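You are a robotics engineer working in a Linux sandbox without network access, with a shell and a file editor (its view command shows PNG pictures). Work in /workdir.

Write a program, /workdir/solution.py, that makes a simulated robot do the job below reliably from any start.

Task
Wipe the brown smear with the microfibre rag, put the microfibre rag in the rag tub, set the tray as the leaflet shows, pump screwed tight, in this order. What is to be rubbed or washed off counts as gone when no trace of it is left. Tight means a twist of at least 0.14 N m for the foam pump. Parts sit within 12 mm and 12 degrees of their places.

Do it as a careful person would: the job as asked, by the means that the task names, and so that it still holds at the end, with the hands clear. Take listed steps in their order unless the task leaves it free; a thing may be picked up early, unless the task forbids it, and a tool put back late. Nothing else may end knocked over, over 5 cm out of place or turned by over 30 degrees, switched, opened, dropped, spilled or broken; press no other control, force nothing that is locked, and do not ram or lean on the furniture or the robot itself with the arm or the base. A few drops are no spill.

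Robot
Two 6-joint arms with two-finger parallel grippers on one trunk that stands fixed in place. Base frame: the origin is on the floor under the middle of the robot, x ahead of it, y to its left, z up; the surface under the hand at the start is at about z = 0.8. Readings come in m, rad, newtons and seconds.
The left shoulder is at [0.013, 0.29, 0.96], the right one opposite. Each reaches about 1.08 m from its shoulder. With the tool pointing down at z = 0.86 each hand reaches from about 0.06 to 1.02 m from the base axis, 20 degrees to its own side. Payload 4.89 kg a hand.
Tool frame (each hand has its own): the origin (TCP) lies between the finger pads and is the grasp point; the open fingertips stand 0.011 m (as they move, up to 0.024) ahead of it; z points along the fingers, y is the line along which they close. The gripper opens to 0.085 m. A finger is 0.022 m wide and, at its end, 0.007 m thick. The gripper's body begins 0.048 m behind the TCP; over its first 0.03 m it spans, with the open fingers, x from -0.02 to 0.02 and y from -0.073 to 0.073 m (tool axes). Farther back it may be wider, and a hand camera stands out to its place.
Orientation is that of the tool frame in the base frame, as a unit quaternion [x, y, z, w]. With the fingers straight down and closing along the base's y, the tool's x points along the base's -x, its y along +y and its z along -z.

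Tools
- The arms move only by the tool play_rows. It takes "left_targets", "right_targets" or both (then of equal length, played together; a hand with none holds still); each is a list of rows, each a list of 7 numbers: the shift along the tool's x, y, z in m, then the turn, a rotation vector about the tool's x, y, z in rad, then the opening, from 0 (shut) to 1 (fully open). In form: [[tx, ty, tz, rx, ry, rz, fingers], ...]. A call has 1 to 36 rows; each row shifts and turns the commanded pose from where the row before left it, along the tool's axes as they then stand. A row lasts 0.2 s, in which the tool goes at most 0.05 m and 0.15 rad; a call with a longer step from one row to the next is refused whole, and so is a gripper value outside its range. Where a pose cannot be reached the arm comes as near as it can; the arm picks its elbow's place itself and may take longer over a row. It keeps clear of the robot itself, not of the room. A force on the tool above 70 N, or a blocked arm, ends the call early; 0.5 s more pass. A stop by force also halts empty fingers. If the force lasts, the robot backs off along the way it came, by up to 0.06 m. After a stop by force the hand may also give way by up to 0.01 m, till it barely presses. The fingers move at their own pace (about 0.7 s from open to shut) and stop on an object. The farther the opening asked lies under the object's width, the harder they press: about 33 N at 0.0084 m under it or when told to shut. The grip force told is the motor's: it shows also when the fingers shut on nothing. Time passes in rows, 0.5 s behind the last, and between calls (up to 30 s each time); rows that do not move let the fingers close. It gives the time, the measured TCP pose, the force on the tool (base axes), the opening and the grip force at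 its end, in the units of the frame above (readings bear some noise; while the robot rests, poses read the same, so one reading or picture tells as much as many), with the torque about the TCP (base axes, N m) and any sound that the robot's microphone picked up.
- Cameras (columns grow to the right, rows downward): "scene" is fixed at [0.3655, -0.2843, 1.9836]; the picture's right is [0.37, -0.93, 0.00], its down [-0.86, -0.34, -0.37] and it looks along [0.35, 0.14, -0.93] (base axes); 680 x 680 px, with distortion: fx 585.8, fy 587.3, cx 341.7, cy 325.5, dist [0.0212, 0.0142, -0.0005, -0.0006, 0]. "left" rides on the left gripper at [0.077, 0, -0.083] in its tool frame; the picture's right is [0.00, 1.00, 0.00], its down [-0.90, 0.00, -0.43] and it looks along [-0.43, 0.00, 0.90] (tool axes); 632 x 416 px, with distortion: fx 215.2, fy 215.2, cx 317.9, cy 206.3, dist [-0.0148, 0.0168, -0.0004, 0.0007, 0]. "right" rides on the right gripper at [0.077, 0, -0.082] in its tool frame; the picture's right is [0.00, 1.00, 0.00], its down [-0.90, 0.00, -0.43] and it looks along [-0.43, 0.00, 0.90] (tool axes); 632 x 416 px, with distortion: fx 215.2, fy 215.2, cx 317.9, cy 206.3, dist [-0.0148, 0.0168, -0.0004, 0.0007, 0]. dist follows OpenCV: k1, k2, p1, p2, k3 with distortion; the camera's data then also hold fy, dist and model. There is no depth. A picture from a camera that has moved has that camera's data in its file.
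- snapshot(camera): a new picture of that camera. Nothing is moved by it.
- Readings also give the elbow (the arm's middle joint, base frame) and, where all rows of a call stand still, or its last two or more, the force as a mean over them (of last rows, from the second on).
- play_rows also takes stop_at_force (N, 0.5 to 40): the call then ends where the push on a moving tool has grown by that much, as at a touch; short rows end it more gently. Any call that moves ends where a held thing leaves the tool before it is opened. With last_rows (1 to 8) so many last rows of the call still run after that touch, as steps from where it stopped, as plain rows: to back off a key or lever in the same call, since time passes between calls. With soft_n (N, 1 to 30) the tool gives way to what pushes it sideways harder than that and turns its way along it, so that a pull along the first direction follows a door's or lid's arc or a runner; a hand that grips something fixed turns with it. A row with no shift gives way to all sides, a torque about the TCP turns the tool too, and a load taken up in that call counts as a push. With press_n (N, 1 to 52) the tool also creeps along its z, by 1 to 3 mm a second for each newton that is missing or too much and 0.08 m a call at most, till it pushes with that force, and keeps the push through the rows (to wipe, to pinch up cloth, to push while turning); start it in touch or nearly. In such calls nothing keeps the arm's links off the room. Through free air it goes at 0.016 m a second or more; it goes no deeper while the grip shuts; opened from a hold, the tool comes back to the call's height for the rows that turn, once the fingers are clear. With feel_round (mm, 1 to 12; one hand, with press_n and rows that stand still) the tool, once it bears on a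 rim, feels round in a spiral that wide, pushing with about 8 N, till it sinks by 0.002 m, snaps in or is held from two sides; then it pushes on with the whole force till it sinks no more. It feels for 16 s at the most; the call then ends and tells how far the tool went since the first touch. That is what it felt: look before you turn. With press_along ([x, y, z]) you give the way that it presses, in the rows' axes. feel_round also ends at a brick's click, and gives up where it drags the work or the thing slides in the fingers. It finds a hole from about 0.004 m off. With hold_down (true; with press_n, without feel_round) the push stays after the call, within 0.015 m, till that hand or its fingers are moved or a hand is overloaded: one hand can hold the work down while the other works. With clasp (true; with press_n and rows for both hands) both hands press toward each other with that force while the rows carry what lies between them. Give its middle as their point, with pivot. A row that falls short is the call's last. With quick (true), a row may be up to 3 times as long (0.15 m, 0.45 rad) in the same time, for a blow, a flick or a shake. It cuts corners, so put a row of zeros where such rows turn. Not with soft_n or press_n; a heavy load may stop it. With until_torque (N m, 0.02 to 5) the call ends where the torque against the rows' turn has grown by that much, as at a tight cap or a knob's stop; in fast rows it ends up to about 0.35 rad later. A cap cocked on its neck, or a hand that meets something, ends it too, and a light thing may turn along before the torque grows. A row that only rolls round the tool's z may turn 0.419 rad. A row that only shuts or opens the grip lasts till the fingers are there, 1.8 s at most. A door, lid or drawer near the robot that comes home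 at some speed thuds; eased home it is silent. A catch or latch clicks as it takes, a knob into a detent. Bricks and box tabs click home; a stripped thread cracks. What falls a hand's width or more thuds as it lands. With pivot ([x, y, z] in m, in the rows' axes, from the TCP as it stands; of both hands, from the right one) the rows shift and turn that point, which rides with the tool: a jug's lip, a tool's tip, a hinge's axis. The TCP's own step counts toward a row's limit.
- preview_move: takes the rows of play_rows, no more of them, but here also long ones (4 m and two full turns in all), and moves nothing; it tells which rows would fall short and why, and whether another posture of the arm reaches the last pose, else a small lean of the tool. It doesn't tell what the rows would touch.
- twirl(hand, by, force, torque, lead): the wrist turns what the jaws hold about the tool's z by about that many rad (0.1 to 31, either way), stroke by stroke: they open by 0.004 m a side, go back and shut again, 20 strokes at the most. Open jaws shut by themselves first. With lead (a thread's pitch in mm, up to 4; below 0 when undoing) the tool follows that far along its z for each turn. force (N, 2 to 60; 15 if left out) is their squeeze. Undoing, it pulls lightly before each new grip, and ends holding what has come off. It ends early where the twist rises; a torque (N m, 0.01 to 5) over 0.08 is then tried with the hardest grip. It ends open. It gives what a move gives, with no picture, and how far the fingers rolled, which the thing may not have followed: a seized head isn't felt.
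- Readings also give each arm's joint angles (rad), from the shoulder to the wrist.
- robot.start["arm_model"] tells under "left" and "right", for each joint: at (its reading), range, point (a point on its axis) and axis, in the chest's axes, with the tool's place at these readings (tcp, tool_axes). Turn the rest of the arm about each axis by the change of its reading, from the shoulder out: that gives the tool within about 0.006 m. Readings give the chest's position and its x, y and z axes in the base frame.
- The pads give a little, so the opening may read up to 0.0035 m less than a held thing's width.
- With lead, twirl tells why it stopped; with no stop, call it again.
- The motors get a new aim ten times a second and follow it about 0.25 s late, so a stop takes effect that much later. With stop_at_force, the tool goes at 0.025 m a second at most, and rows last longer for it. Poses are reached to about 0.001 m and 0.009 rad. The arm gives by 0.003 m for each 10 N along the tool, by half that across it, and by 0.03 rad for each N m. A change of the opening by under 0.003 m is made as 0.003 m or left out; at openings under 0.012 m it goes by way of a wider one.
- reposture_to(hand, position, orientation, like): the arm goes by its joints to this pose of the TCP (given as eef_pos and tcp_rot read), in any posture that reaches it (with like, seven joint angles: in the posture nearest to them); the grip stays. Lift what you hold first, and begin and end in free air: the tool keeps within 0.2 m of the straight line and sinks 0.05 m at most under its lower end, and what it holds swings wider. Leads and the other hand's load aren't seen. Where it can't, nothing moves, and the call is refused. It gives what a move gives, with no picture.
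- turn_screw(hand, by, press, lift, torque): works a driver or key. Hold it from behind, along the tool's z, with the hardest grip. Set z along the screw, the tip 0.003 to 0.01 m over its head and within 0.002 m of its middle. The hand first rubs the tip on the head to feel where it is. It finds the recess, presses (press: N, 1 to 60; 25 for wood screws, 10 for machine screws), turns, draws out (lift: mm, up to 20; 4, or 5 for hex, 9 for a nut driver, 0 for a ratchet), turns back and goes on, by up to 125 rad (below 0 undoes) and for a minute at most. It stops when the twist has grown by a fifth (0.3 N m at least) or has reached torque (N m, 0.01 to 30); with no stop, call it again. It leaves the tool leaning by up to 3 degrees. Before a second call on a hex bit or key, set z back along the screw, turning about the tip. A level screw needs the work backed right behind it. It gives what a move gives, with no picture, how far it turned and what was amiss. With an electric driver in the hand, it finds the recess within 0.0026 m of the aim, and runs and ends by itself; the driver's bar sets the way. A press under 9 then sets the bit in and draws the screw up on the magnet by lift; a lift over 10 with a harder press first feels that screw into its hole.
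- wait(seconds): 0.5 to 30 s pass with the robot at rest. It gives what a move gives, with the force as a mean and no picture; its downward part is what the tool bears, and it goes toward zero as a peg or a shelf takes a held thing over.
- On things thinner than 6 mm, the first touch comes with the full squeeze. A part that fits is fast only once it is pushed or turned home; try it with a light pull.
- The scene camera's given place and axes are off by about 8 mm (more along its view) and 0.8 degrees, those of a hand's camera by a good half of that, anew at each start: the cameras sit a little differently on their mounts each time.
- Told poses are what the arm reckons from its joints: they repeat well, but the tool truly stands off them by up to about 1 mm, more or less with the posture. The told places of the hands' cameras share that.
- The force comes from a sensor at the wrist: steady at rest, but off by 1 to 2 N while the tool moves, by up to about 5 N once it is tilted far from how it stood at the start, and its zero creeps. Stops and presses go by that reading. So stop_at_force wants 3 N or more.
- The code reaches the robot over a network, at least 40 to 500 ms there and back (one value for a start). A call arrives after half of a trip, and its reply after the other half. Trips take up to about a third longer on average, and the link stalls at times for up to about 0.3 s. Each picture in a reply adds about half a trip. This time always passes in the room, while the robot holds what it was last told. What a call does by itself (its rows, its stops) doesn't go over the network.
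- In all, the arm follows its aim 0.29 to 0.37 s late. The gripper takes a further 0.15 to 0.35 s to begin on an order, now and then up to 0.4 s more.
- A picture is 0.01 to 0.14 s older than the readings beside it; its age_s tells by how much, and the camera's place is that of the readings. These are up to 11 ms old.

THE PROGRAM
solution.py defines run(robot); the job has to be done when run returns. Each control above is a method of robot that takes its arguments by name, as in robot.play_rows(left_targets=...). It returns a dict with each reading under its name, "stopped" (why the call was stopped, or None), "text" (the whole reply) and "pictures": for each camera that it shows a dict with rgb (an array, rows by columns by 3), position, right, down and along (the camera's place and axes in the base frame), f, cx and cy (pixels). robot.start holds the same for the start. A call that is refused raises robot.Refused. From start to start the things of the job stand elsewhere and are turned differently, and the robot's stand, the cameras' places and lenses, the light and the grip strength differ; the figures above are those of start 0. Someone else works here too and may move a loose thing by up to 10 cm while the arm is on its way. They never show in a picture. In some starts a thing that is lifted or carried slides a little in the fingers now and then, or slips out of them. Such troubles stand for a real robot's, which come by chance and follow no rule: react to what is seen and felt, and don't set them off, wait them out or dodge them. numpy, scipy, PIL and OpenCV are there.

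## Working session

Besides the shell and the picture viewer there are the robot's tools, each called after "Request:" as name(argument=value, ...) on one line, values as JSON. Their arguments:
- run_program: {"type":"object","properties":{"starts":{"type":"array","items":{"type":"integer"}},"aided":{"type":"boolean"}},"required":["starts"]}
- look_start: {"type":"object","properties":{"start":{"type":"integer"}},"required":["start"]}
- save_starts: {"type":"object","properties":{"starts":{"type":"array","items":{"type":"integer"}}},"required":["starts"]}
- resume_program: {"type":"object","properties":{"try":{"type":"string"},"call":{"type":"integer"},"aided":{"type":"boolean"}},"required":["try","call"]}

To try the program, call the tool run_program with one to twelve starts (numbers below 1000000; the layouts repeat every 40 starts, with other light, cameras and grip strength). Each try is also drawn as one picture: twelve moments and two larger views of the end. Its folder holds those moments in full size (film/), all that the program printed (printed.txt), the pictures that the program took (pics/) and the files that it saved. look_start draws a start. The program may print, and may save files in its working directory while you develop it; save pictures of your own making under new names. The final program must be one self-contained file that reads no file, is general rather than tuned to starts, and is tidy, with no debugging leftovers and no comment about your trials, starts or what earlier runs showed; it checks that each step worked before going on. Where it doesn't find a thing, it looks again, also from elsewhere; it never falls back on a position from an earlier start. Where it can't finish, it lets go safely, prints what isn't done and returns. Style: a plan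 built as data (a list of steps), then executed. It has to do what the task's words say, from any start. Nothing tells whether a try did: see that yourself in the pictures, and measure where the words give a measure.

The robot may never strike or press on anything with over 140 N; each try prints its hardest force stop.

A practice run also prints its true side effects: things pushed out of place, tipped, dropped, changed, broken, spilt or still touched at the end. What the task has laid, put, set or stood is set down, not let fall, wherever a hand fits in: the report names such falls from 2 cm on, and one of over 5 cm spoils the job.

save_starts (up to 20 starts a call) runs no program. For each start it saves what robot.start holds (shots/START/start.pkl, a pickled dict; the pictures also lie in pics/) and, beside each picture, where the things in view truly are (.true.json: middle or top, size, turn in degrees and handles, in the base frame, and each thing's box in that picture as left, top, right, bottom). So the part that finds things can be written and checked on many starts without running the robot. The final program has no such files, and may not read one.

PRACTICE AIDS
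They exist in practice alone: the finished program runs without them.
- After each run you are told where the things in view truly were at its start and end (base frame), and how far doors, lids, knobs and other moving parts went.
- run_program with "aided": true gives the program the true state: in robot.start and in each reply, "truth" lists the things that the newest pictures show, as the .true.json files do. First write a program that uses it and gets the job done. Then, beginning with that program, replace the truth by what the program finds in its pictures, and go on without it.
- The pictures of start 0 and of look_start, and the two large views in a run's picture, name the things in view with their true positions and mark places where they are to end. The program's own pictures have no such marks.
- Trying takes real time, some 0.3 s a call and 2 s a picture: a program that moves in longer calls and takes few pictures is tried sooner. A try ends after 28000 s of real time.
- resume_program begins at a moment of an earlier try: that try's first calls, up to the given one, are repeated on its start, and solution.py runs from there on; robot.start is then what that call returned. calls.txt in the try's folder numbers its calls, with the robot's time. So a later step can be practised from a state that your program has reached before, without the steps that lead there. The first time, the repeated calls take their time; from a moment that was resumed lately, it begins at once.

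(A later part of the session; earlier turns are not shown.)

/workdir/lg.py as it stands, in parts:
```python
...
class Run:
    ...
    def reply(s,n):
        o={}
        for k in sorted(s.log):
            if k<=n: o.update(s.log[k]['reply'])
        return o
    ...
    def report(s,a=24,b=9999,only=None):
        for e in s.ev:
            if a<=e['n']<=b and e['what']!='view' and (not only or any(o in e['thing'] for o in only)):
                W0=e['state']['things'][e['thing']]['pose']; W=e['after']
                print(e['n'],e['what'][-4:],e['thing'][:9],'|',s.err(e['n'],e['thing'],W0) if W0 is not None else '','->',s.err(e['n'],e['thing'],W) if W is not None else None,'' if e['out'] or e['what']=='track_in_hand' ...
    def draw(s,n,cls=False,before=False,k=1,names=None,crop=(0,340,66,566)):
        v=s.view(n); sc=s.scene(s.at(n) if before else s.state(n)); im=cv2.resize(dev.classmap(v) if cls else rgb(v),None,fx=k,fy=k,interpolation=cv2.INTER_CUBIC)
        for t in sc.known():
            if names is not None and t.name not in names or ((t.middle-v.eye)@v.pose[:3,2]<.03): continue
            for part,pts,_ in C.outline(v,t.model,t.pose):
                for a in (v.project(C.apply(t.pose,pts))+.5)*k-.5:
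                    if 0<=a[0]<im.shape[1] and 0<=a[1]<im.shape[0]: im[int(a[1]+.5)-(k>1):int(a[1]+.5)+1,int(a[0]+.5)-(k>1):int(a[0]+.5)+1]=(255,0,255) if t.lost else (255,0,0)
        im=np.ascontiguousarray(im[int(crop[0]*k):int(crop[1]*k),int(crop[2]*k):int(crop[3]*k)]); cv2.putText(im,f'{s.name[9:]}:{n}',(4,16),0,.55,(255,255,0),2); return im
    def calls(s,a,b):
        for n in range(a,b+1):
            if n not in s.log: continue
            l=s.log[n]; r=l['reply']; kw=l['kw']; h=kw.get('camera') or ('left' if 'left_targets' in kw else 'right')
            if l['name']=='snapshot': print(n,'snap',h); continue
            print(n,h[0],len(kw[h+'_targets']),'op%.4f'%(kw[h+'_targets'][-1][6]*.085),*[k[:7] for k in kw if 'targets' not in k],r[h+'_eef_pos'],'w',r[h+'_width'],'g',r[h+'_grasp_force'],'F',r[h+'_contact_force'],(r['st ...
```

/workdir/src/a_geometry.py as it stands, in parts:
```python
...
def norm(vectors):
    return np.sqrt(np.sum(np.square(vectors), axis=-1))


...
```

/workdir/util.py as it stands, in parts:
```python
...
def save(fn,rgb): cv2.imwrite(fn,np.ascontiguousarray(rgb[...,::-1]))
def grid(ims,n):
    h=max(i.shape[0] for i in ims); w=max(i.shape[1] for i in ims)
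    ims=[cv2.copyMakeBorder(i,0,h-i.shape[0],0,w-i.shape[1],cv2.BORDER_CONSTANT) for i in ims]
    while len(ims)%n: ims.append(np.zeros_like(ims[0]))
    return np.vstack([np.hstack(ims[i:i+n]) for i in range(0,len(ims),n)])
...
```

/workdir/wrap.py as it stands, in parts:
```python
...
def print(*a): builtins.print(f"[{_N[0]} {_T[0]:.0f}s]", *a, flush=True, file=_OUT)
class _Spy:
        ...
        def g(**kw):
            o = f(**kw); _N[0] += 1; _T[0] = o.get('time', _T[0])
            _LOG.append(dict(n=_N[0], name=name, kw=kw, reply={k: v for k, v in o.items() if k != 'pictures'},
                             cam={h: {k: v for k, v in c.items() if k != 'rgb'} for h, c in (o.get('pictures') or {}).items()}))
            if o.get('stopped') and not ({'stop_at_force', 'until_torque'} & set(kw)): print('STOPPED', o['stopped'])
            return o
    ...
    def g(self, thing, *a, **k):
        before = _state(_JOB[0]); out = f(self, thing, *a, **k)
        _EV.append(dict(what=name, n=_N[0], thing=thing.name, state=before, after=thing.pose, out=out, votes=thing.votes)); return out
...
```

```bash
cd /workdir && cat src/d_fitting.py src/c_views.py
```

```text
# ------------------------------------------------------------------ finding models in pictures

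WELL_BACKED, UNBACKED = 0.5, 0.3


def silhouette(view, part, where):
    """The part's corners that lie on its outline in the picture, in their order, and their pixels."""
    pixels = view.project(apply(where, part.corners)).clip(-4000, 4000)
    order = cv2.convexHull(pixels.astype(np.float32), returnPoints=False)[:, 0]
    return part.corners[order], pixels[order]


def covered(view, placed, grow=1):
    """The pixels that the given (part, pose) pairs take up."""
    mask = np.zeros(view.camera.shape, np.uint8)
    for part, where in placed:
        cv2.fillConvexPoly(mask, silhouette(view, part, where)[1].round().astype(np.int32), 1)
    return cv2.dilate(mask, np.ones((2 * grow + 1,) * 2, np.uint8)) > 0


class Evidence:
    """How far each pixel of a view speaks for each of a model's coats, and against the bare ground.

    Pixels that are `masked` tell nothing, but water the rest down by the share `doubt`.
    """

    def __init__(self, view, model, masked=False, doubt=0.0):
        self.view, self.model = view, model
        self.seen = ~(view.unseen | masked)
        heeded = self.seen + doubt * (masked & ~view.unseen)
        layers = []
        for coat in model.coats:
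            own = view.chance(coat)
            ground = view.chance([paint for paint in GROUND if paint not in coat] or GROUND[:1])
            layers.append((own - ground - 0.25 * (1 - own - ground)) * self.seen)
        self.key = view.chance([model.key]) * self.seen
        self.layers = np.pad(np.stack(layers + [heeded, self.key, self.seen], dtype=np.float32), ((0, 0), (1, 1), (1, 1)))

    def look_up(self, poses, points, normals):
        """For points of the model: how squarely they face the camera, and their rows and columns."""
        camera = self.view.camera
        relative = inverse(self.view.pose) @ poses
        local = apply(relative, points)
        facing = -np.sum(normals @ np.swapaxes(relative[:, :3, :3], 1, 2) * local, -1) / norm(local)
        pixels = local[..., :2] / np.maximum(local[..., 2:], 1e-3) * camera.focal + camera.centre + 1.5
        return (facing, pixels[..., 1].clip(0, camera.shape[0] + 1).astype(int),
                pixels[..., 0].clip(0, camera.shape[1] + 1).astype(int))

    def sums(self, poses):
        """Per pose and coat, with the halo last: the summed evidence, the seen weight, the whole weight."""
        model = self.model
        facing, rows, columns = self.look_up(poses, model.points, model.normals)
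        weight, groups = facing.clip(0), np.eye(len(model.coats))[model.coat_of]
        body = [(weight * value) @ groups for value in (
            self.layers[model.coat_of, rows, columns], self.layers[-3, rows, columns], 1.0)]
        facing, rows, columns = self.look_up(poses, model.halo, model.halo_normals)
        weight = (1 - np.abs(facing) / 0.35).clip(0)
        halo = [(weight * value).sum(1) for value in (
            self.layers[-2, rows, columns], self.layers[-1, rows, columns], 1.0)]
        return np.stack([np.c_[b, h] for b, h in zip(body, halo)])


def scores(evidence, poses):
    """How well each pose agrees with the views (-1 to 1), and how many whole views of it there are."""
    sums = [entry.sums(poses) for entry in evidence]
    sight = sum(entry[1, :, :-1].sum(1) / entry[2, :, :-1].sum(1) for entry in sums)
    value, seen, whole = sum(sums)
    means = value / (seen + 0.25 * whole / len(evidence) + 1e-6) * 1.25 ** (1 / np.maximum(sight, 1))[:, None]
    weights = np.sqrt(whole[:, :-1] + 1.0)
    return np.sum(means[:, :-1] * weights, 1) / weights.sum(1) - means[:, -1], sight


def proposals(evidence, rests, level, count=250):
    """Poses that put some key-coloured point of the model on a pixel of that colour."""
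    model, view = evidence.model, evidence.view
    strength = blurred(evidence.key, 1.0)
    strength = (strength > 0.35) * strength / np.sqrt(cv2.blur(strength, (31, 31)) + 0.01)
    if not strength.any():
        return np.zeros((0, 4, 4))
    total = np.cumsum(strength.ravel(), dtype=float)
    pixels = view.camera.pixels.reshape(-1, 2)[np.searchsorted(total, RANDOM.random(count) * total[-1])]
    keyed = np.array([model.key in coat for coat in model.coats])[model.coat_of]
    poses = spin("z", RANDOM.uniform(-np.pi, np.pi, count)) @ rests[RANDOM.integers(len(rests), size=count)]
    points = apply(poses, RANDOM.choice(model.points[keyed], count)[:, None])[:, 0]
    return pose(view.on_level(pixels, level + points[:, 2]) - points) @ poses


def freedom(shifts, turns, axes=np.eye(3)):
    """The motions (columns: shift and turn) that are a given size along and about each of the axes."""
    return np.kron(np.eye(2), axes) * np.r_[np.ones(3) * shifts, np.ones(3) * turns]


def climb(evidence, poses, motions, allowed=None, rounds=6):
    """The best pose that ever smaller random motions lead to from the given ones."""
    def rate(tried):
        return scores(evidence, tried)[0] - (0 if allowed is None else 2 * ~allowed(tried))

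    values = rate(poses)
    for k in range(rounds):
        keep = np.argsort(-values)[:max(3, 24 >> k)]
        steps = 0.7 ** k * RANDOM.normal(size=(240 // len(keep), len(keep), 6)) @ motions.T
        steps[0] = 0
        tried = nudged(poses[keep], steps, evidence[0].model.centre)
        values = rate(tried.reshape(-1, 4, 4)).reshape(steps.shape[:2])
        poses, values = tried[values.argmax(0), np.arange(len(keep))], values.max(0)
    return poses[values.argmax()]


ROUND = np.linspace(0, 2 * np.pi, 180, endpoint=False)
SPOKES = np.c_[np.cos(ROUND), np.sin(ROUND), 0 * ROUND]


def label_votes(evidence, where):
    """For each angle round a labelled thing, how well a view agrees with its label being centred there."""
    radius, low, high = evidence.model.label
    points = radius * SPOKES + np.linspace(low + 0.004, high - 0.004, 9)[:, None, None] * UP
    facing, rows, columns = evidence.look_up(where[None], points.reshape(-1, 3), np.tile(SPOKES, (9, 1)))
    key, seen = evidence.layers[-2:, rows, columns]
    votes = ((facing - 0.3).clip(0) * (seen - 2 * key)).reshape(9, -1).mean(0)
    return (np.abs(wrap(ROUND - ROUND[:, None])) < LABEL_SPAN) @ votes


def nozzle_votes(evidence, where):
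    """For each angle round the pump, how well a view agrees with its nozzle pointing there."""
    points = (np.linspace(0.021, 0.032, 5)[:, None, None] * SPOKES + NOZZLE_HEIGHT * UP).reshape(-1, 3)
    _, rows, columns = evidence.look_up(where[None], points, points)
    key, seen = evidence.layers[-2:, rows, columns]
    eye = apply(inverse(where), evidence.view.eye[None])[0]
    hidden = np.any([part.screens(eye, points, 10.0 if "mint" in part.paints else 1.0, 0.002)
                     for part in evidence.model.solids[:-1]], axis=0)
    votes = (~hidden * (key - 0.35 * seen)).reshape(5, -1).mean(0) - 0.1 * (SPOKES @ where[2, :3]).clip(0)
    return (np.abs(wrap(ROUND - ROUND[:, None])) < NOZZLE_SPAN) @ votes


def front_of(votes):
    """The angle that the votes speak for, and the doubt in it."""
    belief = np.exp((votes - votes.max()) / 0.25)
    mean = belief @ np.exp(1j * ROUND) / belief.sum()
    offsets = wrap(ROUND - np.angle(mean))
    return ROUND[np.argmax(belief * (2 - np.abs(offsets).clip(max=1)))], np.sqrt(belief @ offsets ** 2 / belief.sum())


def outline(view, model, where):
    """Per part, points along its visible outline and their outward normals in the picture."""
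    eye = apply(inverse(where), view.eye[None])[0]
    for part in model.parts:
        towards = eye - part.middle[:3, 3]
        if part.role == "bulk" or (part.flat and towards @ part.middle[:3, 2] < 0.25 * norm(towards)):
            continue
        corners, pixels = silhouette(view, part, where)
        if len(corners) < 3:
            continue
        sides = np.roll(pixels, -1, 0) - pixels
        ends = np.r_[0, np.cumsum(norm(sides))]
        along = np.linspace(0, ends[-1], int(np.clip(ends[-1] / 2.5, 6, 150)), endpoint=False)
        k = np.searchsorted(ends, along, side="right") - 1
        share = ((along - ends[k]) / norm(sides)[k])[:, None]
        points = corners[k] * (1 - share) + np.roll(corners, -1, 0)[k] * share
        keep = np.ones(len(points), bool)
        for other in model.solids:
            if other is not part and not part.flat:
                keep &= ~other.screens(eye, points, 10.0 if other.paints[0] == part.paints[0] else 1.0)
        if keep.any():
            yield part, points[keep], (sides[k] @ [[0, -1], [1, 0]] / norm(sides)[k, None])[keep]


def edge_gaps(view, model, where, reach, seen):
    """Match a model's outline to the edges within `reach` pixels of it.

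    Gives the outline's seen points, the pixels that each moves outward per metre along the
    base axes, the pixels by which it should, the trust in that, and the edge's contrast.
    """
    offsets = np.arange(-reach - 2, reach + 2.1, 0.5)
    found = [(np.zeros((0, 3)), np.zeros((0, 3)), np.zeros(0), np.zeros(0), np.zeros(0))]
    for part, points, normals in outline(view, model, where):
        points = apply(where, points)
        grid = view.project(points)[:, None] + offsets[:, None] * normals[:, None]

        def profile(image):
            return sum(sampled(image, grid + k * normals[:, None, ::-1] * [1, -1]) for k in (-1, 0, 1)) / 3

        colour = profile(view.colour)
        if part.role == "line":
            light = colour.mean(-1) * (1 if part.paints == ("gold",) else -1)
            sharpness = 2 * light[:, 4:-4] - light[:, :-8] - light[:, 8:]
            merit = (light[:, 4:-4] - np.maximum(light[:, :-8], light[:, 8:])) / 0.12
        else:
            sharpness = norm(colour[:, 6:-2] - colour[:, 2:-6])
            own = profile(view.chance(part.paints))
            merit = (0.25 + 0.75 * (own[:, :-8] - own[:, 8:])).clip(0) * np.sqrt(sharpness / 0.15)
        rows = np.arange(len(points))[:, None]
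        k = np.argmax(merit * (1 - 0.3 * np.abs(offsets[4:-4]) / reach), 1)[:, None]
        trust = merit[rows, k][:, 0].clip(0, 1) ** 2
        near = (k + np.arange(-2, 3)).clip(1, merit.shape[1] - 2)
        k = near[rows, sharpness[rows, near].argmax(1)[:, None]]
        before, peak, after = sharpness[rows, k + np.arange(-1, 2)].T
        gaps = offsets[4:-4][k[:, 0]] + (0.25 * (before - after) / np.minimum(before - 2 * peak + after, -1e-6)).clip(-0.3, 0.3)
        keep = sampled(seen.view(np.uint8), grid[rows, k + [0, 4, 8]]).min(1) > 0
        local = (points - view.eye) @ view.pose[:3, :3]
        across = normals * view.camera.focal / local[:, 2:]
        pulls = np.c_[across, -np.sum(across * local[:, :2], 1) / local[:, 2]] @ view.pose[:3, :3].T
        found.append([column[keep] for column in (points, pulls, gaps, trust, peak)])
    return [np.concatenate(column) for column in zip(*found)]


def balance(edges, reach, about):
    """The normal equations for a shift and a turn about a point that would close the gaps."""
    points, pulls, gaps, trust, _ = edges
    rows = np.c_[pulls, np.cross(points - about, pulls)]
    weights = trust / (1 + (gaps / (0.3 * reach)) ** 2) ** 2 / 3.0
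    return rows.T @ (weights[:, None] * rows), rows.T @ (weights * gaps)


def fitted(evidence, start, motions, reaches=(5, 3, 2, 2)):
    """The pose within about `motions` of `start` whose outline lies on the pictures' edges."""
    where, moved, model = start, np.zeros(6), evidence[0].model
    for reach in reaches:
        edges = zip(*(edge_gaps(entry.view, model, where, reach, entry.seen) for entry in evidence))
        stiffness, force = balance(map(np.concatenate, edges), reach, model.middle(where))
        step = np.linalg.solve(motions.T @ stiffness @ motions + np.eye(6), motions.T @ force - moved)
        moved += step
        where = nudged(where, motions @ step, model.centre)
    return where


def backing(evidence, where):
    """The share of the model's seen outline that lies on edges of the pictures."""
    edges = zip(*(edge_gaps(entry.view, entry.model, where, 4, entry.seen) for entry in evidence))
    _, _, gaps, _, contrast = map(np.concatenate, edges)
    return np.sum((1.8 - np.abs(gaps)).clip(0, 1) * (contrast / 0.08).clip(0, 1)) / (len(gaps) + 5)


def best_fit(evidence, starts, motions, reaches, favour=0.0):
    """The best backed of the fits from several poses, and its backing. The first pose may be favoured."""
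    fits = []
    for start in starts:
        where = fitted(evidence, start, motions, reaches)
        fits.append((where, backing(evidence, where)))
        if fits[-1][1] + favour > 0.75:
            break
    return max(fits, key=lambda fit: fit[1] + favour * (fit is fits[0]))


def marks_aligned(views, tray):
    """The tray's pose turned to where its printed marks show best."""
    turned = tray @ spin("z", np.radians(np.arange(-30, 31, 3)) - heading(tray[:3, 0]))
    return max(turned, key=lambda where: sum(
        edge_gaps(view, MODELS["tray"], where, 2, ~view.unseen)[3].sum() for view in views))


def calibrate(views, tray):
    """Correct the cameras' mounts by their views of the tray and of their own open finger pads."""
    cameras = list(dict.fromkeys(view.camera for view in views))
    slack = np.concatenate([[.02, .02, 1e-4, 1e-4, 1e-4, .2]] + [np.repeat([.006, .008], 3)] * len(cameras)
                           + [np.repeat([5e-4, 1.2e-3], 3)] * len(views))
    state = np.zeros(len(slack))
    tools, start = [view.tool for view in views], tray
    for reach in (14, 9, 6, 4, 3, 2, 2, 2):
        stiffness, force = np.diag(slack ** -2.0), -state / slack ** 2
        for k, view in enumerate(views):
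            mount = 6 + 6 * cameras.index(view.camera) + np.arange(6)
            stray = 6 + 6 * len(cameras) + 6 * k + np.arange(6)
            for model, where, unseen in ((MODELS["tray"], tray, view.unseen), (OPEN_PADS, view.tool, view.camera.blind)):
                motion = np.zeros((6, len(slack)))
                motion[:, mount] = -np.kron(np.eye(2), view.pose[:3, :3])
                if where is tray:
                    motion[:, stray] = -np.eye(6)
                    motion[:, :6] = np.eye(6)
                    motion[:3, 5] = np.cross(UP, view.eye - tray[:3, 3])
                matrix, vector = balance(edge_gaps(view, model, where, reach, ~unseen), reach, view.eye)
                stiffness += motion.T @ matrix @ motion
                force += motion.T @ vector
        state += np.linalg.solve(stiffness, force)
        steps = state.reshape(-1, 6)
        tray = nudged(start, steps[0], np.zeros(3))
        for camera, step in zip(cameras, steps[1:]):
            camera.mount = camera.told_mount @ pose(step[:3], step[3:])
        for view, tool, step in zip(views, tools, steps[1 + len(cameras):]):
            view.tool = nudged(tool, step, view.camera.mount[:3, 3])
            view.mask_robot()
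    return tray


# ------------------------------------------------------------------ pictures

# Colours are (log red/green, log blue/green, log brightness), taken against the counter's.
# Each paint: its colour in the light and in the shade, its scatter in hue and in brightness,
# and how common it is.
PAINTS = {
    "counter": ((0, 0, .06), (.02, -.035, -.35), .012, .11, 6),
    "smear": ((.035, -.05, -.3), (.10, -.17, -.85), .018, .11, 1),
    "glass": ((-.045, .02, -.22), (-.11, .02, -.55), .022, .13, 1),
    "murk": ((-.1, .07, -.65), (.0, .03, -1.1), .035, .13, .5),
    "rag": ((-.1, -.05, -.35), (-.1, -.065, -1.0), .018, .11, 1),
    "purple": ((.03, .27, -.4), (.08, .25, -1.2), .04, .2, .5),
    "brown": ((.11, -.06, -.8), (.19, -.27, -1.55), .04, .14, 3),
    "white": ((-.015, .125, .4), (0, .07, -.35), .02, .13, 1),
    "card": ((-.02, .085, .34), (-.01, .03, -.08), .015, .11, .7),
    "steel": ((-.01, .065, -.28), (0, .04, -1.0), .03, .11, 1),
    "black": ((0, .04, -1.45), (0, 0, -2.9), .07, .15, 2),
    "yellow": ((.035, -.17, .2), (.07, -.27, -.55), .028, .18, 1),
    "label": ((-.03, -.13, .1), (.0, -.3, -.7), .028, .18, .5),
    "green": ((-.33, -.16, -.35), (-.55, -.4, -1.5), .07, .3, 1),
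    "leaf": ((-.08, -.16, -.15), (-.16, -.4, -.65), .035, .2, 1),
    "mint": ((-.26, .03, .35), (-.37, -.05, -.5), .045, .18, 1),
    "tube": ((-.06, .05, .25), (-.08, .0, -.15), .018, .12, .3),
    "teal": ((-.2, .14, -.6), (-.56, .08, -1.4), .06, .3, 1),
    "blue": ((-.22, .33, -.35), (-.64, .55, -.9), .06, .4, 1),
    "pink": ((.25, .12, -.2), (.62, .35, -.55), .06, .38, 1),
    "orange": ((.3, -.36, -.2), (.45, -.75, -.75), .055, .28, 1),
    "wood": ((.225, -.17, -.35), (.30, -.4, -1.15), .04, .16, 1),
    "hole": ((.28, -.25, -1.4), (.5, -.65, -2.6), .09, .2, 1),
}
SHOWS_COUNTER = ("counter", "smear", "glass")
GROUND = ("counter", "smear", "brown")
BALL = directions(150)


def blurred(image, sigma):
    return cv2.GaussianBlur(image, (0, 0), sigma)


def sampled(image, pixels):
    """The image's values at a grid of pixel positions; zero outside it."""
    return cv2.remap(image, pixels.astype(np.float32), None, cv2.INTER_LINEAR)


class Camera:
    """What is learnt of a hand camera: how it sits on the tool, and how it sees the counter."""

    def __init__(self, picture, tool):
        told = pose(picture["position"], Rotation.from_matrix(
            np.array([picture["right"], picture["down"], picture["along"]], float).T).as_rotvec())
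        self.told_mount = self.mount = inverse(tool) @ told
        self.focal = np.array([picture["f"], picture.get("fy", picture["f"])])
        self.centre = np.array([picture["cx"], picture["cy"]])
        self.shape = picture["rgb"].shape[:2]
        lens = np.array([[self.focal[0], 0, self.centre[0]], [0, self.focal[1], self.centre[1]], [0, 0, 1]])
        self.maps = u, v = cv2.initUndistortRectifyMap(
            lens, np.array(picture.get("dist", [0.0] * 5), float), None, lens, self.shape[::-1], cv2.CV_32FC1)
        self.blind = (u < 1) | (v < 1) | (u > self.shape[1] - 2) | (v > self.shape[0] - 2)
        self.pixels = np.stack(np.meshgrid(np.arange(self.shape[1]), np.arange(self.shape[0])), -1)
        self.counter_colour = None


class View:
    """One picture, freed of distortion and colour cast, with the chance of each paint at each pixel."""

    def __init__(self, camera, picture, tool, robot):
        self.camera, self.tool, self.robot = camera, tool, robot
        rgb = cv2.remap(picture["rgb"].astype(np.float32), *camera.maps, cv2.INTER_CUBIC,
                        borderMode=cv2.BORDER_REPLICATE).clip(0, 255)
        x, y, _ = np.moveaxis(self.on_level(camera.pixels, COUNTER), -1, 0)
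        worktop = (x > 0.3) & (x < 1.15) & (y > -0.8) & (y < 0.5)
        if camera.counter_colour is None:
            colours = rgb[worktop & (x > 0.45) & (rgb.sum(-1) > 0.5 * np.percentile(rgb.sum(-1), 90))]
            camera.counter_colour = np.median(colours, axis=0)
        self.colour = rgb / camera.counter_colour
        red, green, blue = np.moveaxis(np.log(blurred(self.colour, 0.8) + 0.02), -1, 0)
        self.tone = np.stack([red - green, blue - green, (red + green + blue) / 3], -1)
        self.ground = self.counter_tone(worktop)
        self.shade = self.ground[..., 2] - self.tone[..., 2]
        self.chances = self.classify(worktop)
        self.mask_robot()

    def mask_robot(self):
        """Count the pixels that the robot's balls (x, y, z, radius) cover as unseen."""
        mask = self.camera.blind.astype(np.uint8)
        for *centre, radius in self.robot:
            if (centre - self.eye) @ self.pose[:3, 2] > radius:
                pixels = self.project(centre + radius * BALL).clip(-4000, 4000).round().astype(np.int32)
                cv2.fillConvexPoly(mask, cv2.convexHull(pixels), 1)
        self.unseen = mask > 0

    def counter_tone(self, worktop):
        """The colour that the bare counter would have at each pixel, with its light and glare."""
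        tone, worktop = self.tone[::4, ::4], worktop[::4, ::4]
        a, b, light = np.moveaxis(tone, -1, 0)
        bare = (worktop & (np.abs(a + 0.15 * b) < 0.025) & (light > -0.5)
                & (np.abs(b - 0.1 * light - 0.2 * np.maximum(light - 0.1, 0)) < 0.035))
        bare &= cv2.morphologyEx(np.ascontiguousarray(light), cv2.MORPH_GRADIENT, np.ones((3, 3))) < 0.2
        count, patches = cv2.connectedComponents(bare.astype(np.uint8), connectivity=4)
        yellowish = np.bincount(patches.ravel(), (b < 0.035).ravel(), count) / np.bincount(patches.ravel()).clip(1)
        bare &= yellowish[patches] > 0.2
        for slack in (0.12, 0.07, 0.07):
            weight = bare.astype(np.float32)[..., None]
            near, far = ((blurred(tone * weight, sigma), blurred(weight, sigma)[..., None]) for sigma in (4, 16))
            ground = (near[0] + 0.1 * far[0]) / (near[1] + 0.1 * far[1] + 1e-5)
            bare &= light > ground[..., 2] - slack
        return cv2.resize(ground, self.camera.shape[::-1], interpolation=cv2.INTER_LINEAR)

    def classify(self, worktop):
        plain = worktop & (np.abs(self.tone - self.ground).max(-1) < 0.08)
        rough = self.tone[..., 1] - blurred(self.tone[..., 1], 3.0)
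        grain = 1.6 * np.median(np.abs(rough[plain])) if plain.any() else 0.01
        noise = (grain * np.exp(-self.tone[..., 2])) ** 2
        planes = {True: cv2.split(self.tone - self.ground), False: cv2.split(self.tone)}
        likely = {}
        for name, (lit, shaded, scatter, light_scatter, share) in PAINTS.items():
            scale = np.array([1.25, 1.0, scatter / light_scatter])
            way = (np.array(shaded) - lit) * scale
            off = [(plane - start) * float(s) for plane, start, s in zip(planes[name in SHOWS_COUNTER], lit, scale)]
            along = sum(o * float(w) for o, w in zip(off, way / (way @ way))).clip(0, 1)
            variance = noise + scatter ** 2
            miss = 1 + sum((o - along * float(w)) ** 2 for o, w in zip(off, way)) / (8 * variance)
            miss *= miss
            likely[name] = share / (variance * miss * miss * miss)
        total = sum(likely.values()) + 1.5
        return {name: (value / total * 255).astype(np.uint8) for name, value in likely.items()}

    def chance(self, paints):
        return sum(self.chances[name].astype(np.float32) for name in paints) / 255

    @property
    def pose(self):
        return self.tool @ self.camera.mount

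    @property
    def eye(self):
        return self.pose[:3, 3]

    def project(self, points):
        local = (points - self.eye) @ self.pose[:3, :3]
        return local[..., :2] / np.maximum(local[..., 2:], 1e-3) * self.camera.focal + self.camera.centre

    def on_level(self, pixels, level):
        """Where the pixels' rays meet the height `level`."""
        axes = self.pose[:3, :3].T
        rays = (pixels - self.camera.centre) / self.camera.focal @ axes[:2] + axes[2]
        return self.eye + rays * ((level - self.eye[2]) / np.minimum(rays[..., 2], -1e-3))[..., None]
```

```bash
cd /workdir && export OMP_NUM_THREADS=1 && cat > t1.py <<'E'
from lg import *
import sys
def cov(name,a,b):
    R=Run(name)
    for n in range(a,b):
        if n not in R.log: break
        l=R.log[n]; tr=l['reply'].get('truth') or []
        tcp=np.array(l['reply']['left_eef_pos'])
        cs=[t for t in tr if t['name']=='glass cover']; gs=[t for t in tr if t['name']=='tooth glass']
        if not cs or not gs: continue
        c=min(cs,key=lambda t:np.linalg.norm(np.array(t['middle'])-tcp)); g=min(gs,key=lambda t:np.linalg.norm(np.array(t['middle'])-tcp))
        if 'stop_at_force' in l['kw'] : print(n,l['name'][:4],(np.array(c['middle'])-g['middle'])*1000,np.round((np.array(c['middle'])-tcp)*1000,1),bool(l['reply']['stopped']))
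    print(c,g)
cov('018_start0',222,287); cov('018_start5',250,295); cov('018_start4',252,280); cov('018_start3',243,280)
E
python t1.py
```

```text
Traceback (most recent call last):
  File "/workdir/t1.py", line 14, in <module>
    cov('018_start0',222,287); cov('018_start5',250,295); cov('018_start4',252,280); cov('018_start3',243,280)
    ~~~^^^^^^^^^^^^^^^^^^^^^^
  File "/workdir/t1.py", line 8, in cov
    tcp=np.array(l['reply']['left_eef_pos'])
                 ~~~~~~~~~~^^^^^^^^^^^^^^^^
KeyError: 'left_eef_pos'
```

```bash
cd /workdir && export OMP_NUM_THREADS=1 && sed -i "s/tcp=np.array(l\['reply'\]\['left_eef_pos'\])/tcp=np.array(R.reply(n)['left_eef_pos'])/; s/if 'stop_at_force' in l\['kw'\] :/if 'stop_at_force' in l['kw'] or l['name']=='snapshot':/" t1.py && python t1.py | cut -c1-600
```

```text
Traceback (most recent call last):
  File "/workdir/t1.py", line 14, in <module>
    cov('018_start0',222,287); cov('018_start5',250,295); cov('018_start4',252,280); cov('018_start3',243,280)
    ~~~^^^^^^^^^^^^^^^^^^^^^^
  File "/workdir/t1.py", line 11, in cov
    c=min(cs,key=lambda t:np.linalg.norm(np.array(t['middle'])-tcp)); g=min(gs,key=lambda t:np.linalg.norm(np.array(t['middle'])-tcp))
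  File "/workdir/t1.py", line 11, in <lambda>
    c=min(cs,key=lambda t:np.linalg.norm(np.array(t['middle'])-tcp)); g=min(gs,key=lambda t:np.linalg.norm(np.array(t['middle'])-tcp))
                                                  ~^^^^^^^^^^
KeyError: 'middle'
```

```bash
cd /workdir && export OMP_NUM_THREADS=1 && cat dev.py | head -60; python -c "
from lg import *
R=Run('018_start0')
for n in (243,244,245,247):
  print(n,[t for t in R.log[n]['reply'].get('truth') or [] if 'cover' in t['name'] or 'glass' in t['name']][:2])
" | cut -c1-1500
```

```text
"""load src/*.py into one namespace + truth helpers"""
import glob,pickle,sys,os,types,numpy as np
def source(upto='z',root='/workdir/src'): return ''.join(open(f).read() for f in sorted(glob.glob(root+'/*.py')) if os.path.basename(f)[0]<=upto)
def core(upto='z'):
    m=types.ModuleType('core'); sys.modules['core']=m
    for f in sorted(glob.glob('/workdir/src/*.py')):
        if os.path.basename(f)[0]<=upto: exec(compile(open(f).read(),f,'exec'),m.__dict__)
    return m
KIND={'guest tray':'tray','tub':'tub','foam wash bottle':'bottle','miniature block':'block','body lotion miniature':'orange','mouth rinse miniature':'blue','face gel miniature':'pink','tooth glass':'glass','glass cover':'cover','china dish':'dish','guest soap':'soap','foam pump':'pump'}
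def true_pose(C,t):
    k=KIND[t['name']]; yaw=np.radians(t['yaw'])
    if k=='tub': return C.shift(t['top'][0],t['top'][1],t['top'][2]-.004)@C.spin('z',yaw+np.pi/2)
    m=C.MODELS[k]
    if k=='pump':
        tl=np.radians(t['tilt'])
        if t['tilt']<30: R=C.spin('z',yaw-np.pi/2)
        elif t['tilt']<86: R=C.spin('z',yaw-np.pi/2)@C.spin('y',tl)
        else: R=C.spin('z',yaw)@C.spin('x',tl)
        return C.pose(t['centre'])@R@C.shift(-.008,0,-.0825)@C.spin('z',np.pi)
    return C.pose(t['centre'])@C.spin('z',yaw+np.pi/2)@C.shift(z=-t['size'][2]/2)
def true_things(C,s):
    import truth
    out=[]
    for n,ts in truth.things(s%40).items():
        if n in KIND:
            for t in ts: out.append((KIND[n],true_pose(C,t)))
    return out
np.set_printoptions(precision=4,suppress=True,linewidth=170)
def toolpose(C,st,h): return C.pose(st[h+'_eef_pos'],C.Rotation.from_quat(st[h+'_tcp_rot']).as_rotvec())
def views(C,d,names,cams=None):
    from util import ld
    cams={} if cams is None else cams; out=[]
    for n in names:
        e=ld(f'{d}/{n}.pkl'); st=e['st']
        h=min(('left','right'),key=lambda h:np.linalg.norm(np.array(st[h+'_eef_pos'])-e['cam']['position']))
        T=toolpose(C,st,h)
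        if h not in cams: cams[h]=C.Camera(e['cam'],T)
        v=C.View(cams[h],e['cam'],T); v.hand=h; v.truth=e.get('truth'); v.width=st[h+'_width']; v.name=n; out.append(v)
    return out,cams
SHOW=dict(counter=(215,205,170),smear=(150,100,0),glass=(0,255,255),murk=(0,150,200),rag=(110,140,90),purple=(150,0,200),brown=(70,45,30),white=(255,255,255),card=(230,200,255),steel=(130,130,140),black=(20,20,20),yellow=(255,230,0),label=(200,220,80),green=(0,130,0),leaf=(120,255,0),mint=(100,255,180),tube=(190,255,190),teal=(0,90,90),blue=(0,60,255),pink=(255,60,160),orange=(255,130,0),wood=(170,80,40),hole=(90,0,0))
def classmap(v): return np.clip(sum(v.chances[k][...,None]/255.*np.array(c) for k,c in SHOW.items()),0,255).astype(np.uint8)
243 [{'name': 'tooth glass', 'centre': [0.72, -0.239, 0.847], 'size': [0.052, 0.052, 0.085], 'yaw': -93.0, 'tilt': 0, 'foot_top_z': [0.804, 0.889]}, {'name': 'glass cover', 'centre': [0.719, -0.239, 0.884], 'size': [0.058, 0.058, 0.016], 'yaw': -116.0, 'tilt': 0, 'foot_top_z': [0.876, 0.892]}]
244 [{'name': 'tooth glass', 'centre': [0.72, -0.239, 0.847], 'size': [0.052, 0.052, 0.085], 'yaw': -93.0, 'tilt': 0, 'foot_top_z': [0.804, 0.889]}, {'name': 'glass cover', 'centre': [0.719, -0.239, 0.884], 'size': [0.058, 0.058, 0.016], 'yaw': -116.0, 'tilt': 0, 'foot_top_z': [0.876, 0.892]}]
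245 [{'name': 'tooth glass', 'centre': [0.72, -0.239, 0.847], 'size': [0.052, 0.052, 0.085], 'yaw': -93.0, 'tilt': 0, 'foot_top_z': [0.804, 0.889]}, {'name': 'glass cover', 'centre': [0.719, -0.239, 0.884], 'size': [0.058, 0.058, 0.016], 'yaw': -116.0, 'tilt': 0, 'foot_top_z': [0.876, 0.892]}]
247 [{'name': 'tooth glass', 'centre': [0.72, -0.239, 0.847], 'size': [0.052, 0.052, 0.085], 'yaw': -93.0, 'tilt': 0, 'foot_top_z': [0.804, 0.889]}, {'name': 'glass cover', 'centre': [0.719, -0.239, 0.884], 'size': [0.058, 0.058, 0.016], 'yaw': -116.0, 'tilt': 0, 'foot_top_z': [0.876, 0.892]}]
```

```bash
cd /workdir && export OMP_NUM_THREADS=1 && sed -i "s/\['middle'\]/['centre']/g; s/    print(c,g)//; s/,bool(l\['reply'\]\['stopped'\]))/,c['tilt'],g['centre'],bool(l['reply'].get('stopped')))/" t1.py && python t1.py | cut -c1-200
```

```text
222 snap [201. 307. -39.] [ 30.7  16.6 -96.5] 0 [0.716, -0.061, 0.847] False
224 play [201. 307. -39.] [  4.5   3.  -17.4] 0 [0.716, -0.061, 0.847] False
227 snap [201. 307.   1.] [  4.4   2.9 -17. ] 0 [0.716, -0.061, 0.847] False
229 snap [ 1. -1. 78.] [  5.8  -1.6 -16.9] 0 [0.72, -0.239, 0.847] False
231 play [-1.  0. 37.] [  5.   -1.5 -17. ] 0 [0.72, -0.239, 0.847] True
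234 snap [-1.  0. 37.] [ 33.3  -7.9 -96.2] 0 [0.72, -0.239, 0.847] False
236 snap [-183.  284.  -39.] [   0.2    0.3 -101.8] 0 [0.716, -0.061, 0.847] False
238 play [-183.  284.  -39.] [ -0.5   0.6 -15.2] 0 [0.716, -0.061, 0.847] False
241 snap [-183.  283.    2.] [ -0.2  -0.6 -14.2] 0 [0.716, -0.061, 0.847] False
243 snap [ 0. -1. 75.] [ -0.3  -0.2 -14.3] 0 [0.716, -0.061, 0.847] False
245 play [ 1.  1. 50.] [ -0.6   0.  -14.9] 1 [0.716, -0.061, 0.847] True
247 snap [ 2.  0. 75.] [  0.2   0.2 -15.1] 1 [0.716, -0.061, 0.847] False
249 play [ 4.  1. 49.] [  0.    0.5 -15.2] 12 [0.716, -0.061, 0.847] True
251 snap [ 3.  0. 76.] [  0.1  -0.5 -14.5] 12 [0.716, -0.061, 0.847] False
253 snap [ 0. -1. 75.] [  0.9   0.  -13.5] 5 [0.716, -0.061, 0.847] False
255 play [-2.  0. 50.] [  2.2   0.9 -14. ] 3 [0.716, -0.061, 0.847] True
258 snap [ 0. -1. 75.] [  2.    0.5 -14.3] 3 [0.716, -0.061, 0.847] False
260 play [ 1.  2. 50.] [  0.9   0.2 -14.1] 1 [0.716, -0.061, 0.847] True
263 snap [ 1.  0. 75.] [  1.6   0.6 -14.1] 1 [0.716, -0.061, 0.847] False
265 play [ 1. -1. 50.] [  1.4   0.4 -14.2] 1 [0.716, -0.061, 0.847] True
268 snap [ 1.  0. 74.] [  1.1   0.7 -14.8] 1 [0.716, -0.061, 0.847] False
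270 play [ 3.  2. 50.] [  1.7   0.3 -13.9] 2 [0.716, -0.061, 0.847] True
273 snap [ 1.  0. 75.] [  1.1   0.  -14.2] 1 [0.716, -0.061, 0.847] False
275 play [-1. -2. 50.] [  1.8   0.9 -13.8] 0 [0.716, -0.061, 0.847] True
278 snap [ 1.  0. 75.] [  1.2   0.1 -13.6] 0 [0.716, -0.061, 0.847] False
280 play [ 3. -2. 50.] [  1.1   0.6 -13.4] 0 [0.716, -0.061, 0.847] True
283 snap [ 1.  0. 75.] [  1.2   0.3 -13.6] 1 [0.716, -0.061, 0.847] False
285 play [-1.  2. 50.] [  1.6   0.1 -13.4] 0 [0.716, -0.061, 0.847] True
251 snap [-157.  242.    1.] [ -0.4  -0.6 -14. ] 0 [0.57, -0.02, 0.847] False
253 snap [ 1.  0. 77.] [  0.2   0.3 -13.5] 0 [0.577, -0.197, 0.847] False
255 play [-3.  1. 49.] [ -0.8   0.2 -13.3] 9 [0.577, -0.197, 0.847] True
257 snap [-3.  1. 77.] [ -0.8   0.4 -14. ] 9 [0.577, -0.197, 0.847] False
259 play [ 3.  0. 50.] [ -0.5   1.  -12.8] 2 [0.577, -0.197, 0.847] True
262 snap [ 0.  0. 73.] [ -1.    1.  -13.5] 2 [0.577, -0.197, 0.847] False
264 play [-3.  0. 50.] [ -0.7   0.2 -13.5] 1 [0.577, -0.197, 0.847] True
266 snap [-3.  0. 74.] [ -1.    0.2 -13.4] 1 [0.577, -0.197, 0.847] False
268 play [-1.  1. 49.] [ -0.4   0.  -13.6] 2 [0.577, -0.197, 0.847] True
271 snap [-1.  0. 75.] [ -0.6   0.5 -13.9] 2 [0.577, -0.197, 0.847] False
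273 play [ 0. -2. 50.] [ -0.3  -0.1 -13.1] 0 [0.577, -0.197, 0.847] True
276 snap [ 0.  0. 75.] [ -0.1   0.2 -12.6] 1 [0.577, -0.197, 0.847] False
278 play [ 1.  2. 50.] [ -0.1   0.5 -13.1] 0 [0.577, -0.197, 0.847] True
281 snap [-2.  1. 74.] [ -0.9   0.5 -13.5] 1 [0.577, -0.197, 0.847] False
283 play [-3. -2. 50.] [ -0.6   0.4 -12.9] 0 [0.577, -0.197, 0.847] True
286 snap [-1.  1. 75.] [ -0.5   0.3 -12.6] 0 [0.577, -0.197, 0.847] False
288 play [ 1. -1. 50.] [ -0.8   0.6 -12.5] 1 [0.577, -0.197, 0.847] True
291 snap [-2.  0. 75.] [ -1.    0.1 -12.8] 2 [0.577, -0.197, 0.847] False
293 play [-3.  2. 50.] [ -0.7   0.2 -12.7] 1 [0.577, -0.197, 0.847] True
252 play [159. 271. -39.] [  0.5  -0.4 -15.2] 0 [0.663, -0.001, 0.847] False
255 snap [158. 271.   1.] [  0.    0.2 -14.8] 1 [0.663, -0.001, 0.847] False
257 snap [ 0.  0. 69.] [  0.4   0.7 -19.7] 0 [0.659, -0.177, 0.847] False
259 play [ 1.  1. 37.] [  0.2   0.5 -19.6] 0 [0.659, -0.177, 0.847] True
262 snap [ 1.  1. 37.] [  -0.6   -0.1 -104.2] 0 [0.659, -0.177, 0.847] False
264 snap [-225.  271.  -39.] [ -2.3  -0.5 -99.2] 0 [0.663, -0.001, 0.847] False
266 play [-225.  271.  -39.] [  0.4  -0.4 -14.5] 0 [0.663, -0.001, 0.847] False
269 snap [-225.  271.    0.] [  0.5  -0.3 -15.1] 0 [0.663, -0.001, 0.847] False
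271 snap [ 3.  1. 75.] [  0.1   0.8 -14.2] 0 [0.663, -0.001, 0.847] False
273 play [ 6.  3. 42.] [  1.    0.5 -14.1] 18 [0.663, -0.001, 0.847] True
276 snap [ 6.  3. 41.] [  1.8   1.2 -99.7] 18 [0.663, -0.001, 0.847] False
279 snap [ 6.  3. 41.] [ 338.  -248.8 -232.8] 18 [0.663, -0.001, 0.847] False
243 snap [181.  77. -39.] [  -0.2   -0.5 -100.6] 0 [0.666, 0.17, 0.847] False
245 play [181.  77. -39.] [ -0.6  -0.2 -15.2] 0 [0.666, 0.17, 0.847] False
248 snap [181.  77.   1.] [ -0.6  -0.3 -14.6] 0 [0.666, 0.17, 0.847] False
250 snap [-1.  0. 75.] [  0.3   0.7 -15.2] 0 [0.634, -0.003, 0.847] False
252 play [ 0.  0. 37.] [  0.1   0.5 -15.1] 0 [0.634, -0.003, 0.847] True
255 snap [ 0.  0. 37.] [  0.6   0.7 -99.8] 0 [0.634, -0.003, 0.847] False
257 snap [212. -41. -39.] [ -0.5   1.2 -99.5] 0 [0.666, 0.17, 0.847] False
259 play [170.   3. -39.] [-42.1  44.4 -19.6] 0 [0.666, 0.17, 0.847] True
263 snap [170.   3. -39.] [ -41.7   44.9 -100. ] 0 [0.666, 0.17, 0.847] False
265 snap [170.   3. -39.] [   0.    -0.2 -100.1] 0 [0.666, 0.17, 0.847] False
267 play [170.   3. -39.] [  0.3   0.5 -14.5] 0 [0.666, 0.17, 0.847] False
270 snap [170.   3.   1.] [  0.5   0.5 -14.4] 1 [0.666, 0.17, 0.847] False
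272 snap [ 0.  2. 74.] [  0.3   1.1 -13.9] 2 [0.666, 0.17, 0.847] False
274 play [ 0. -1. 38.] [  0.6   0.4 -11.6] 0 [0.666, 0.17, 0.847] True
277 snap [ 0. -1. 37.] [  1.    0.9 -98.3] 0 [0.666, 0.17, 0.847] False
```

```bash
cd /workdir && export OMP_NUM_THREADS=1 && python -c "
from lg import *
R=Run('018_start4'); R.report(155,190,['dish']); R.calls(158,171)
for n in range(159,172):
    print(n,[ (t['centre'],t['yaw'],t['tilt']) for t in R.reply(n)['truth'] if 'dish' in t['name']],R.reply(n)['right_tcp_rot'])
R.report(222,280,['left']); R.report(300,392,['dish','pump','bottle'])
save('v/a.png',grid([R.draw(159),R.draw(165),R.draw(271),R.draw(276)],2))
"
```

```text
159 rack dish | -0.9,0.8,0.0 1d -> -0.6,0.5,0.0 0d 
165 rack dish | -41.6,63.5,0.0 1d -> -41.8,63.6,0.0 2d 
171 rack dish | -41.8,63.6,0.0 2d -> -41.7,63.8,0.0 2d 
177 rack dish | -41.7,63.8,0.0 2d -> -41.5,63.9,0.0 3d 
183 rack dish | -41.5,63.9,0.0 3d -> -41.4,64.1,0.0 2d 
189 rack dish | -41.4,64.1,0.0 2d -> -41.1,64.1,0.0 2d 
158 r 18 op0.0850 [0.4248, -0.5347, 0.9032] w 0.0847 g 0.1 F [-0.7, 1.4, 0.9] 
159 snap right
160 r 3 op0.0850 [0.4242, -0.5375, 0.8831] w 0.0847 g 0.1 F [0.1, 1.1, 0.4] 
161 r 13 op0.0850 stop_at [0.4188, -0.5455, 0.8251] w 0.0851 g 0.8 F [-0.2, 2.0, 1.1] stopped in row 13 (right hand): the force on the tool changed by as mu
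162 r 1 op0.0850 [0.419, -0.5456, 0.8253] w 0.0847 g 0.4 F [-0.1, 2.0, 0.7] 
163 r 4 op0.0850 [0.4253, -0.5333, 0.9081] w 0.0847 g 0.0 F [-0.1, 1.8, -0.3] 
164 r 1 op0.0850 [0.4262, -0.5341, 0.9035] w 0.0847 g 0.0 F [0.1, 1.6, 0.2] 
165 snap right
166 r 3 op0.0850 [0.4233, -0.5373, 0.8829] w 0.0847 g 0.0 F [-0.5, 1.0, 0.2] 
167 r 13 op0.0850 stop_at [0.4186, -0.5463, 0.8253] w 0.0851 g 0.7 F [-0.2, 1.9, 0.4] stopped in row 13 (right hand): the force on the tool changed by as mu
168 r 1 op0.0850 [0.4186, -0.5463, 0.8254] w 0.0847 g 0.1 F [-0.8, 2.1, 0.8] 
169 r 4 op0.0850 [0.426, -0.5334, 0.9089] w 0.0847 g 0.1 F [0.5, 0.8, -0.1] 
170 r 1 op0.0850 [0.4251, -0.5339, 0.9024] w 0.0847 g 0.0 F [0.0, 2.2, 0.5] 
171 snap right
159 [([0.418, -0.549, 0.808], -29.0, 0)] [0.862, 0.499, -0.079, 0.045]
160 [([0.45, -0.597, 0.808], -28.0, 0)] [0.86, 0.503, -0.074, 0.044]
161 [([0.459, -0.612, 0.808], -28.0, 0)] [0.86, 0.503, -0.074, 0.045]
162 [([0.459, -0.612, 0.808], -28.0, 0)] [0.86, 0.503, -0.074, 0.045]
163 [([0.459, -0.612, 0.808], -28.0, 0)] [0.86, 0.503, -0.074, 0.045]
164 [([0.459, -0.612, 0.808], -28.0, 0)] [0.86, 0.503, -0.074, 0.044]
165 [([0.459, -0.612, 0.808], -28.0, 0)] [0.86, 0.503, -0.074, 0.044]
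166 [([0.459, -0.612, 0.808], -28.0, 0)] [0.862, 0.499, -0.08, 0.041]
167 [([0.459, -0.612, 0.808], -28.0, 0)] [0.862, 0.499, -0.074, 0.045]
168 [([0.459, -0.612, 0.808], -28.0, 0)] [0.862, 0.499, -0.074, 0.044]
169 [([0.459, -0.612, 0.808], -28.0, 0)] [0.862, 0.499, -0.073, 0.045]
170 [([0.459, -0.612, 0.808], -28.0, 0)] [0.862, 0.499, -0.073, 0.045]
171 [([0.459, -0.612, 0.808], -28.0, 0)] [0.862, 0.499, -0.073, 0.045]
222 rack left glas | -0.1,-0.0,-0.5 0d -> -0.8,-0.1,-0.5 0d 
227 hand left glas | -0.5,-0.6,1.2 0d -> -0.9,0.1,1.2 0d 
230 rack left glas | -52.0,90.4,16.6 0d -> -52.0,90.4,16.6 0d LOST
230 cate left glas | -52.0,90.4,16.6 0d -> 4.0,-2.1,-2.0 88d lean88/0 
232 rack left glas | 4.0,-2.1,-2.0 88d lean88/0 -> 4.0,-2.1,-2.0 88d lean88/0 LOST
234 rack left glas | 4.0,-2.1,-2.0 88d lean88/0 -> 4.0,-2.1,-2.0 88d lean88/0 LOST
234 cate left glas | 4.0,-2.1,-2.0 88d lean88/0 -> 3.6,-2.3,-2.0 88d lean88/0 
236 rack left glas | 3.6,-2.3,-2.0 88d lean88/0 -> 1.4,-3.1,-2.0 88d lean88/0 
241 hand left glas | -0.7,-2.3,-3.1 88d lean88/0 -> -0.7,-2.3,-3.1 88d lean88/0 
243 hand left glas | 2.3,-0.1,-2.5 0d -> 1.2,-0.3,-3.7 0d 
248 rack left glas | 2.9,1.9,-0.5 0d -> 3.4,2.0,-0.5 0d 
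264 rack left cove | 0.6,0.4,0.0 0d -> -0.6,0.5,0.0 0d 
269 hand left cove | -0.6,0.2,0.0 0d -> -1.2,-0.2,0.0 0d 
271 hand left cove | -0.9,-1.0,-0.9 0d -> -0.8,-1.0,-0.9 0d 
271 rack left glas | 3.4,2.0,-0.5 0d -> 3.3,1.7,-0.5 0d 
276 rack left cove | -2.7,-1.3,-5.0 0d -> -2.4,-0.7,-5.0 0d 
311 rack dish | -41.1,64.6,0.0 2d -> 1.4,0.8,0.0 1d 
345 rack bottle | 0.0,-0.9,0.5 3d -> -0.3,-0.1,0.5 3d 
345 rack pump | -2.1,-0.5,-3.2 1d lean1/0 -> 0.5,-0.9,-3.2 1d lean1/0 
347 rack bottle | -0.3,-0.1,0.5 3d -> 0.1,-0.9,0.5 3d 
349 rack bottle | 0.1,-0.9,0.5 3d -> -1.2,-0.1,0.5 3d 
351 rack bottle | -1.2,-0.1,0.5 3d -> -0.7,-0.6,0.5 3d 
351 rack pump | 0.5,-0.9,-3.2 1d lean1/0 -> 1.5,0.7,-3.2 1d lean1/0 
353 rack pump | 1.5,0.7,-3.2 1d lean1/0 -> -0.3,-0.3,-3.2 1d lean1/0 
358 hand pump | 2.4,0.8,-2.8 4d lean1/0 -> 0.6,-0.2,-1.4 4d 
360 hand pump | 1.6,0.1,-1.9 4d -> 1.6,-0.5,-0.8 0d 
360 rack bottle | 1.3,-1.6,-134.5 3d -> 1.3,-1.6,-134.5 3d LOST
362 hand pump | -0.0,0.3,-0.3 1d -> -0.0,-0.4,0.1 5d 
364 hand pump | 0.5,-1.6,0.0 6d lean2/0 -> 0.7,-1.6,0.8 6d lean2/0 
369 rack pump | -0.3,-3.3,-3.2 6d lean1/0 -> 0.1,-2.1,-3.2 6d lean1/0 
371 rack bottle | -1.7,-2.6,0.5 7d -> -1.0,0.0,0.5 7d 
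371 rack bottle | -1.0,0.0,0.5 7d -> -0.9,0.4,0.5 7d 
373 rack bottle | -0.9,0.4,0.5 7d -> -0.9,0.2,0.5 7d 
373 rack pump | 0.1,-2.1,-3.2 6d lean1/0 -> 1.8,-1.1,-3.2 6d lean1/0 
375 rack pump | 1.8,-1.1,-3.2 6d lean1/0 -> 0.8,-0.9,-3.2 4d lean1/0 
380 hand pump | 2.8,0.8,-2.4 4d lean1/0 -> 1.0,-0.4,-1.2 2d 
382 hand pump | 1.1,-0.6,-1.3 2d -> 0.8,-0.7,-1.3 2d 
382 rack bottle | 1.1,-0.8,-133.5 0d -> 0.9,-0.6,-133.5 0d 
387 rack pump | 0.9,-2.2,3.5 1d -> 1.7,0.2,3.5 1d 
389 rack bottle | 0.9,-2.6,0.5 0d -> 1.8,-1.6,0.5 0d 
391 rack bottle | 1.8,-1.6,0.5 0d -> 0.7,-0.0,0.5 0d 
391 rack pump | 1.7,0.2,3.5 1d -> 0.4,-1.1,3.5 1d 
```

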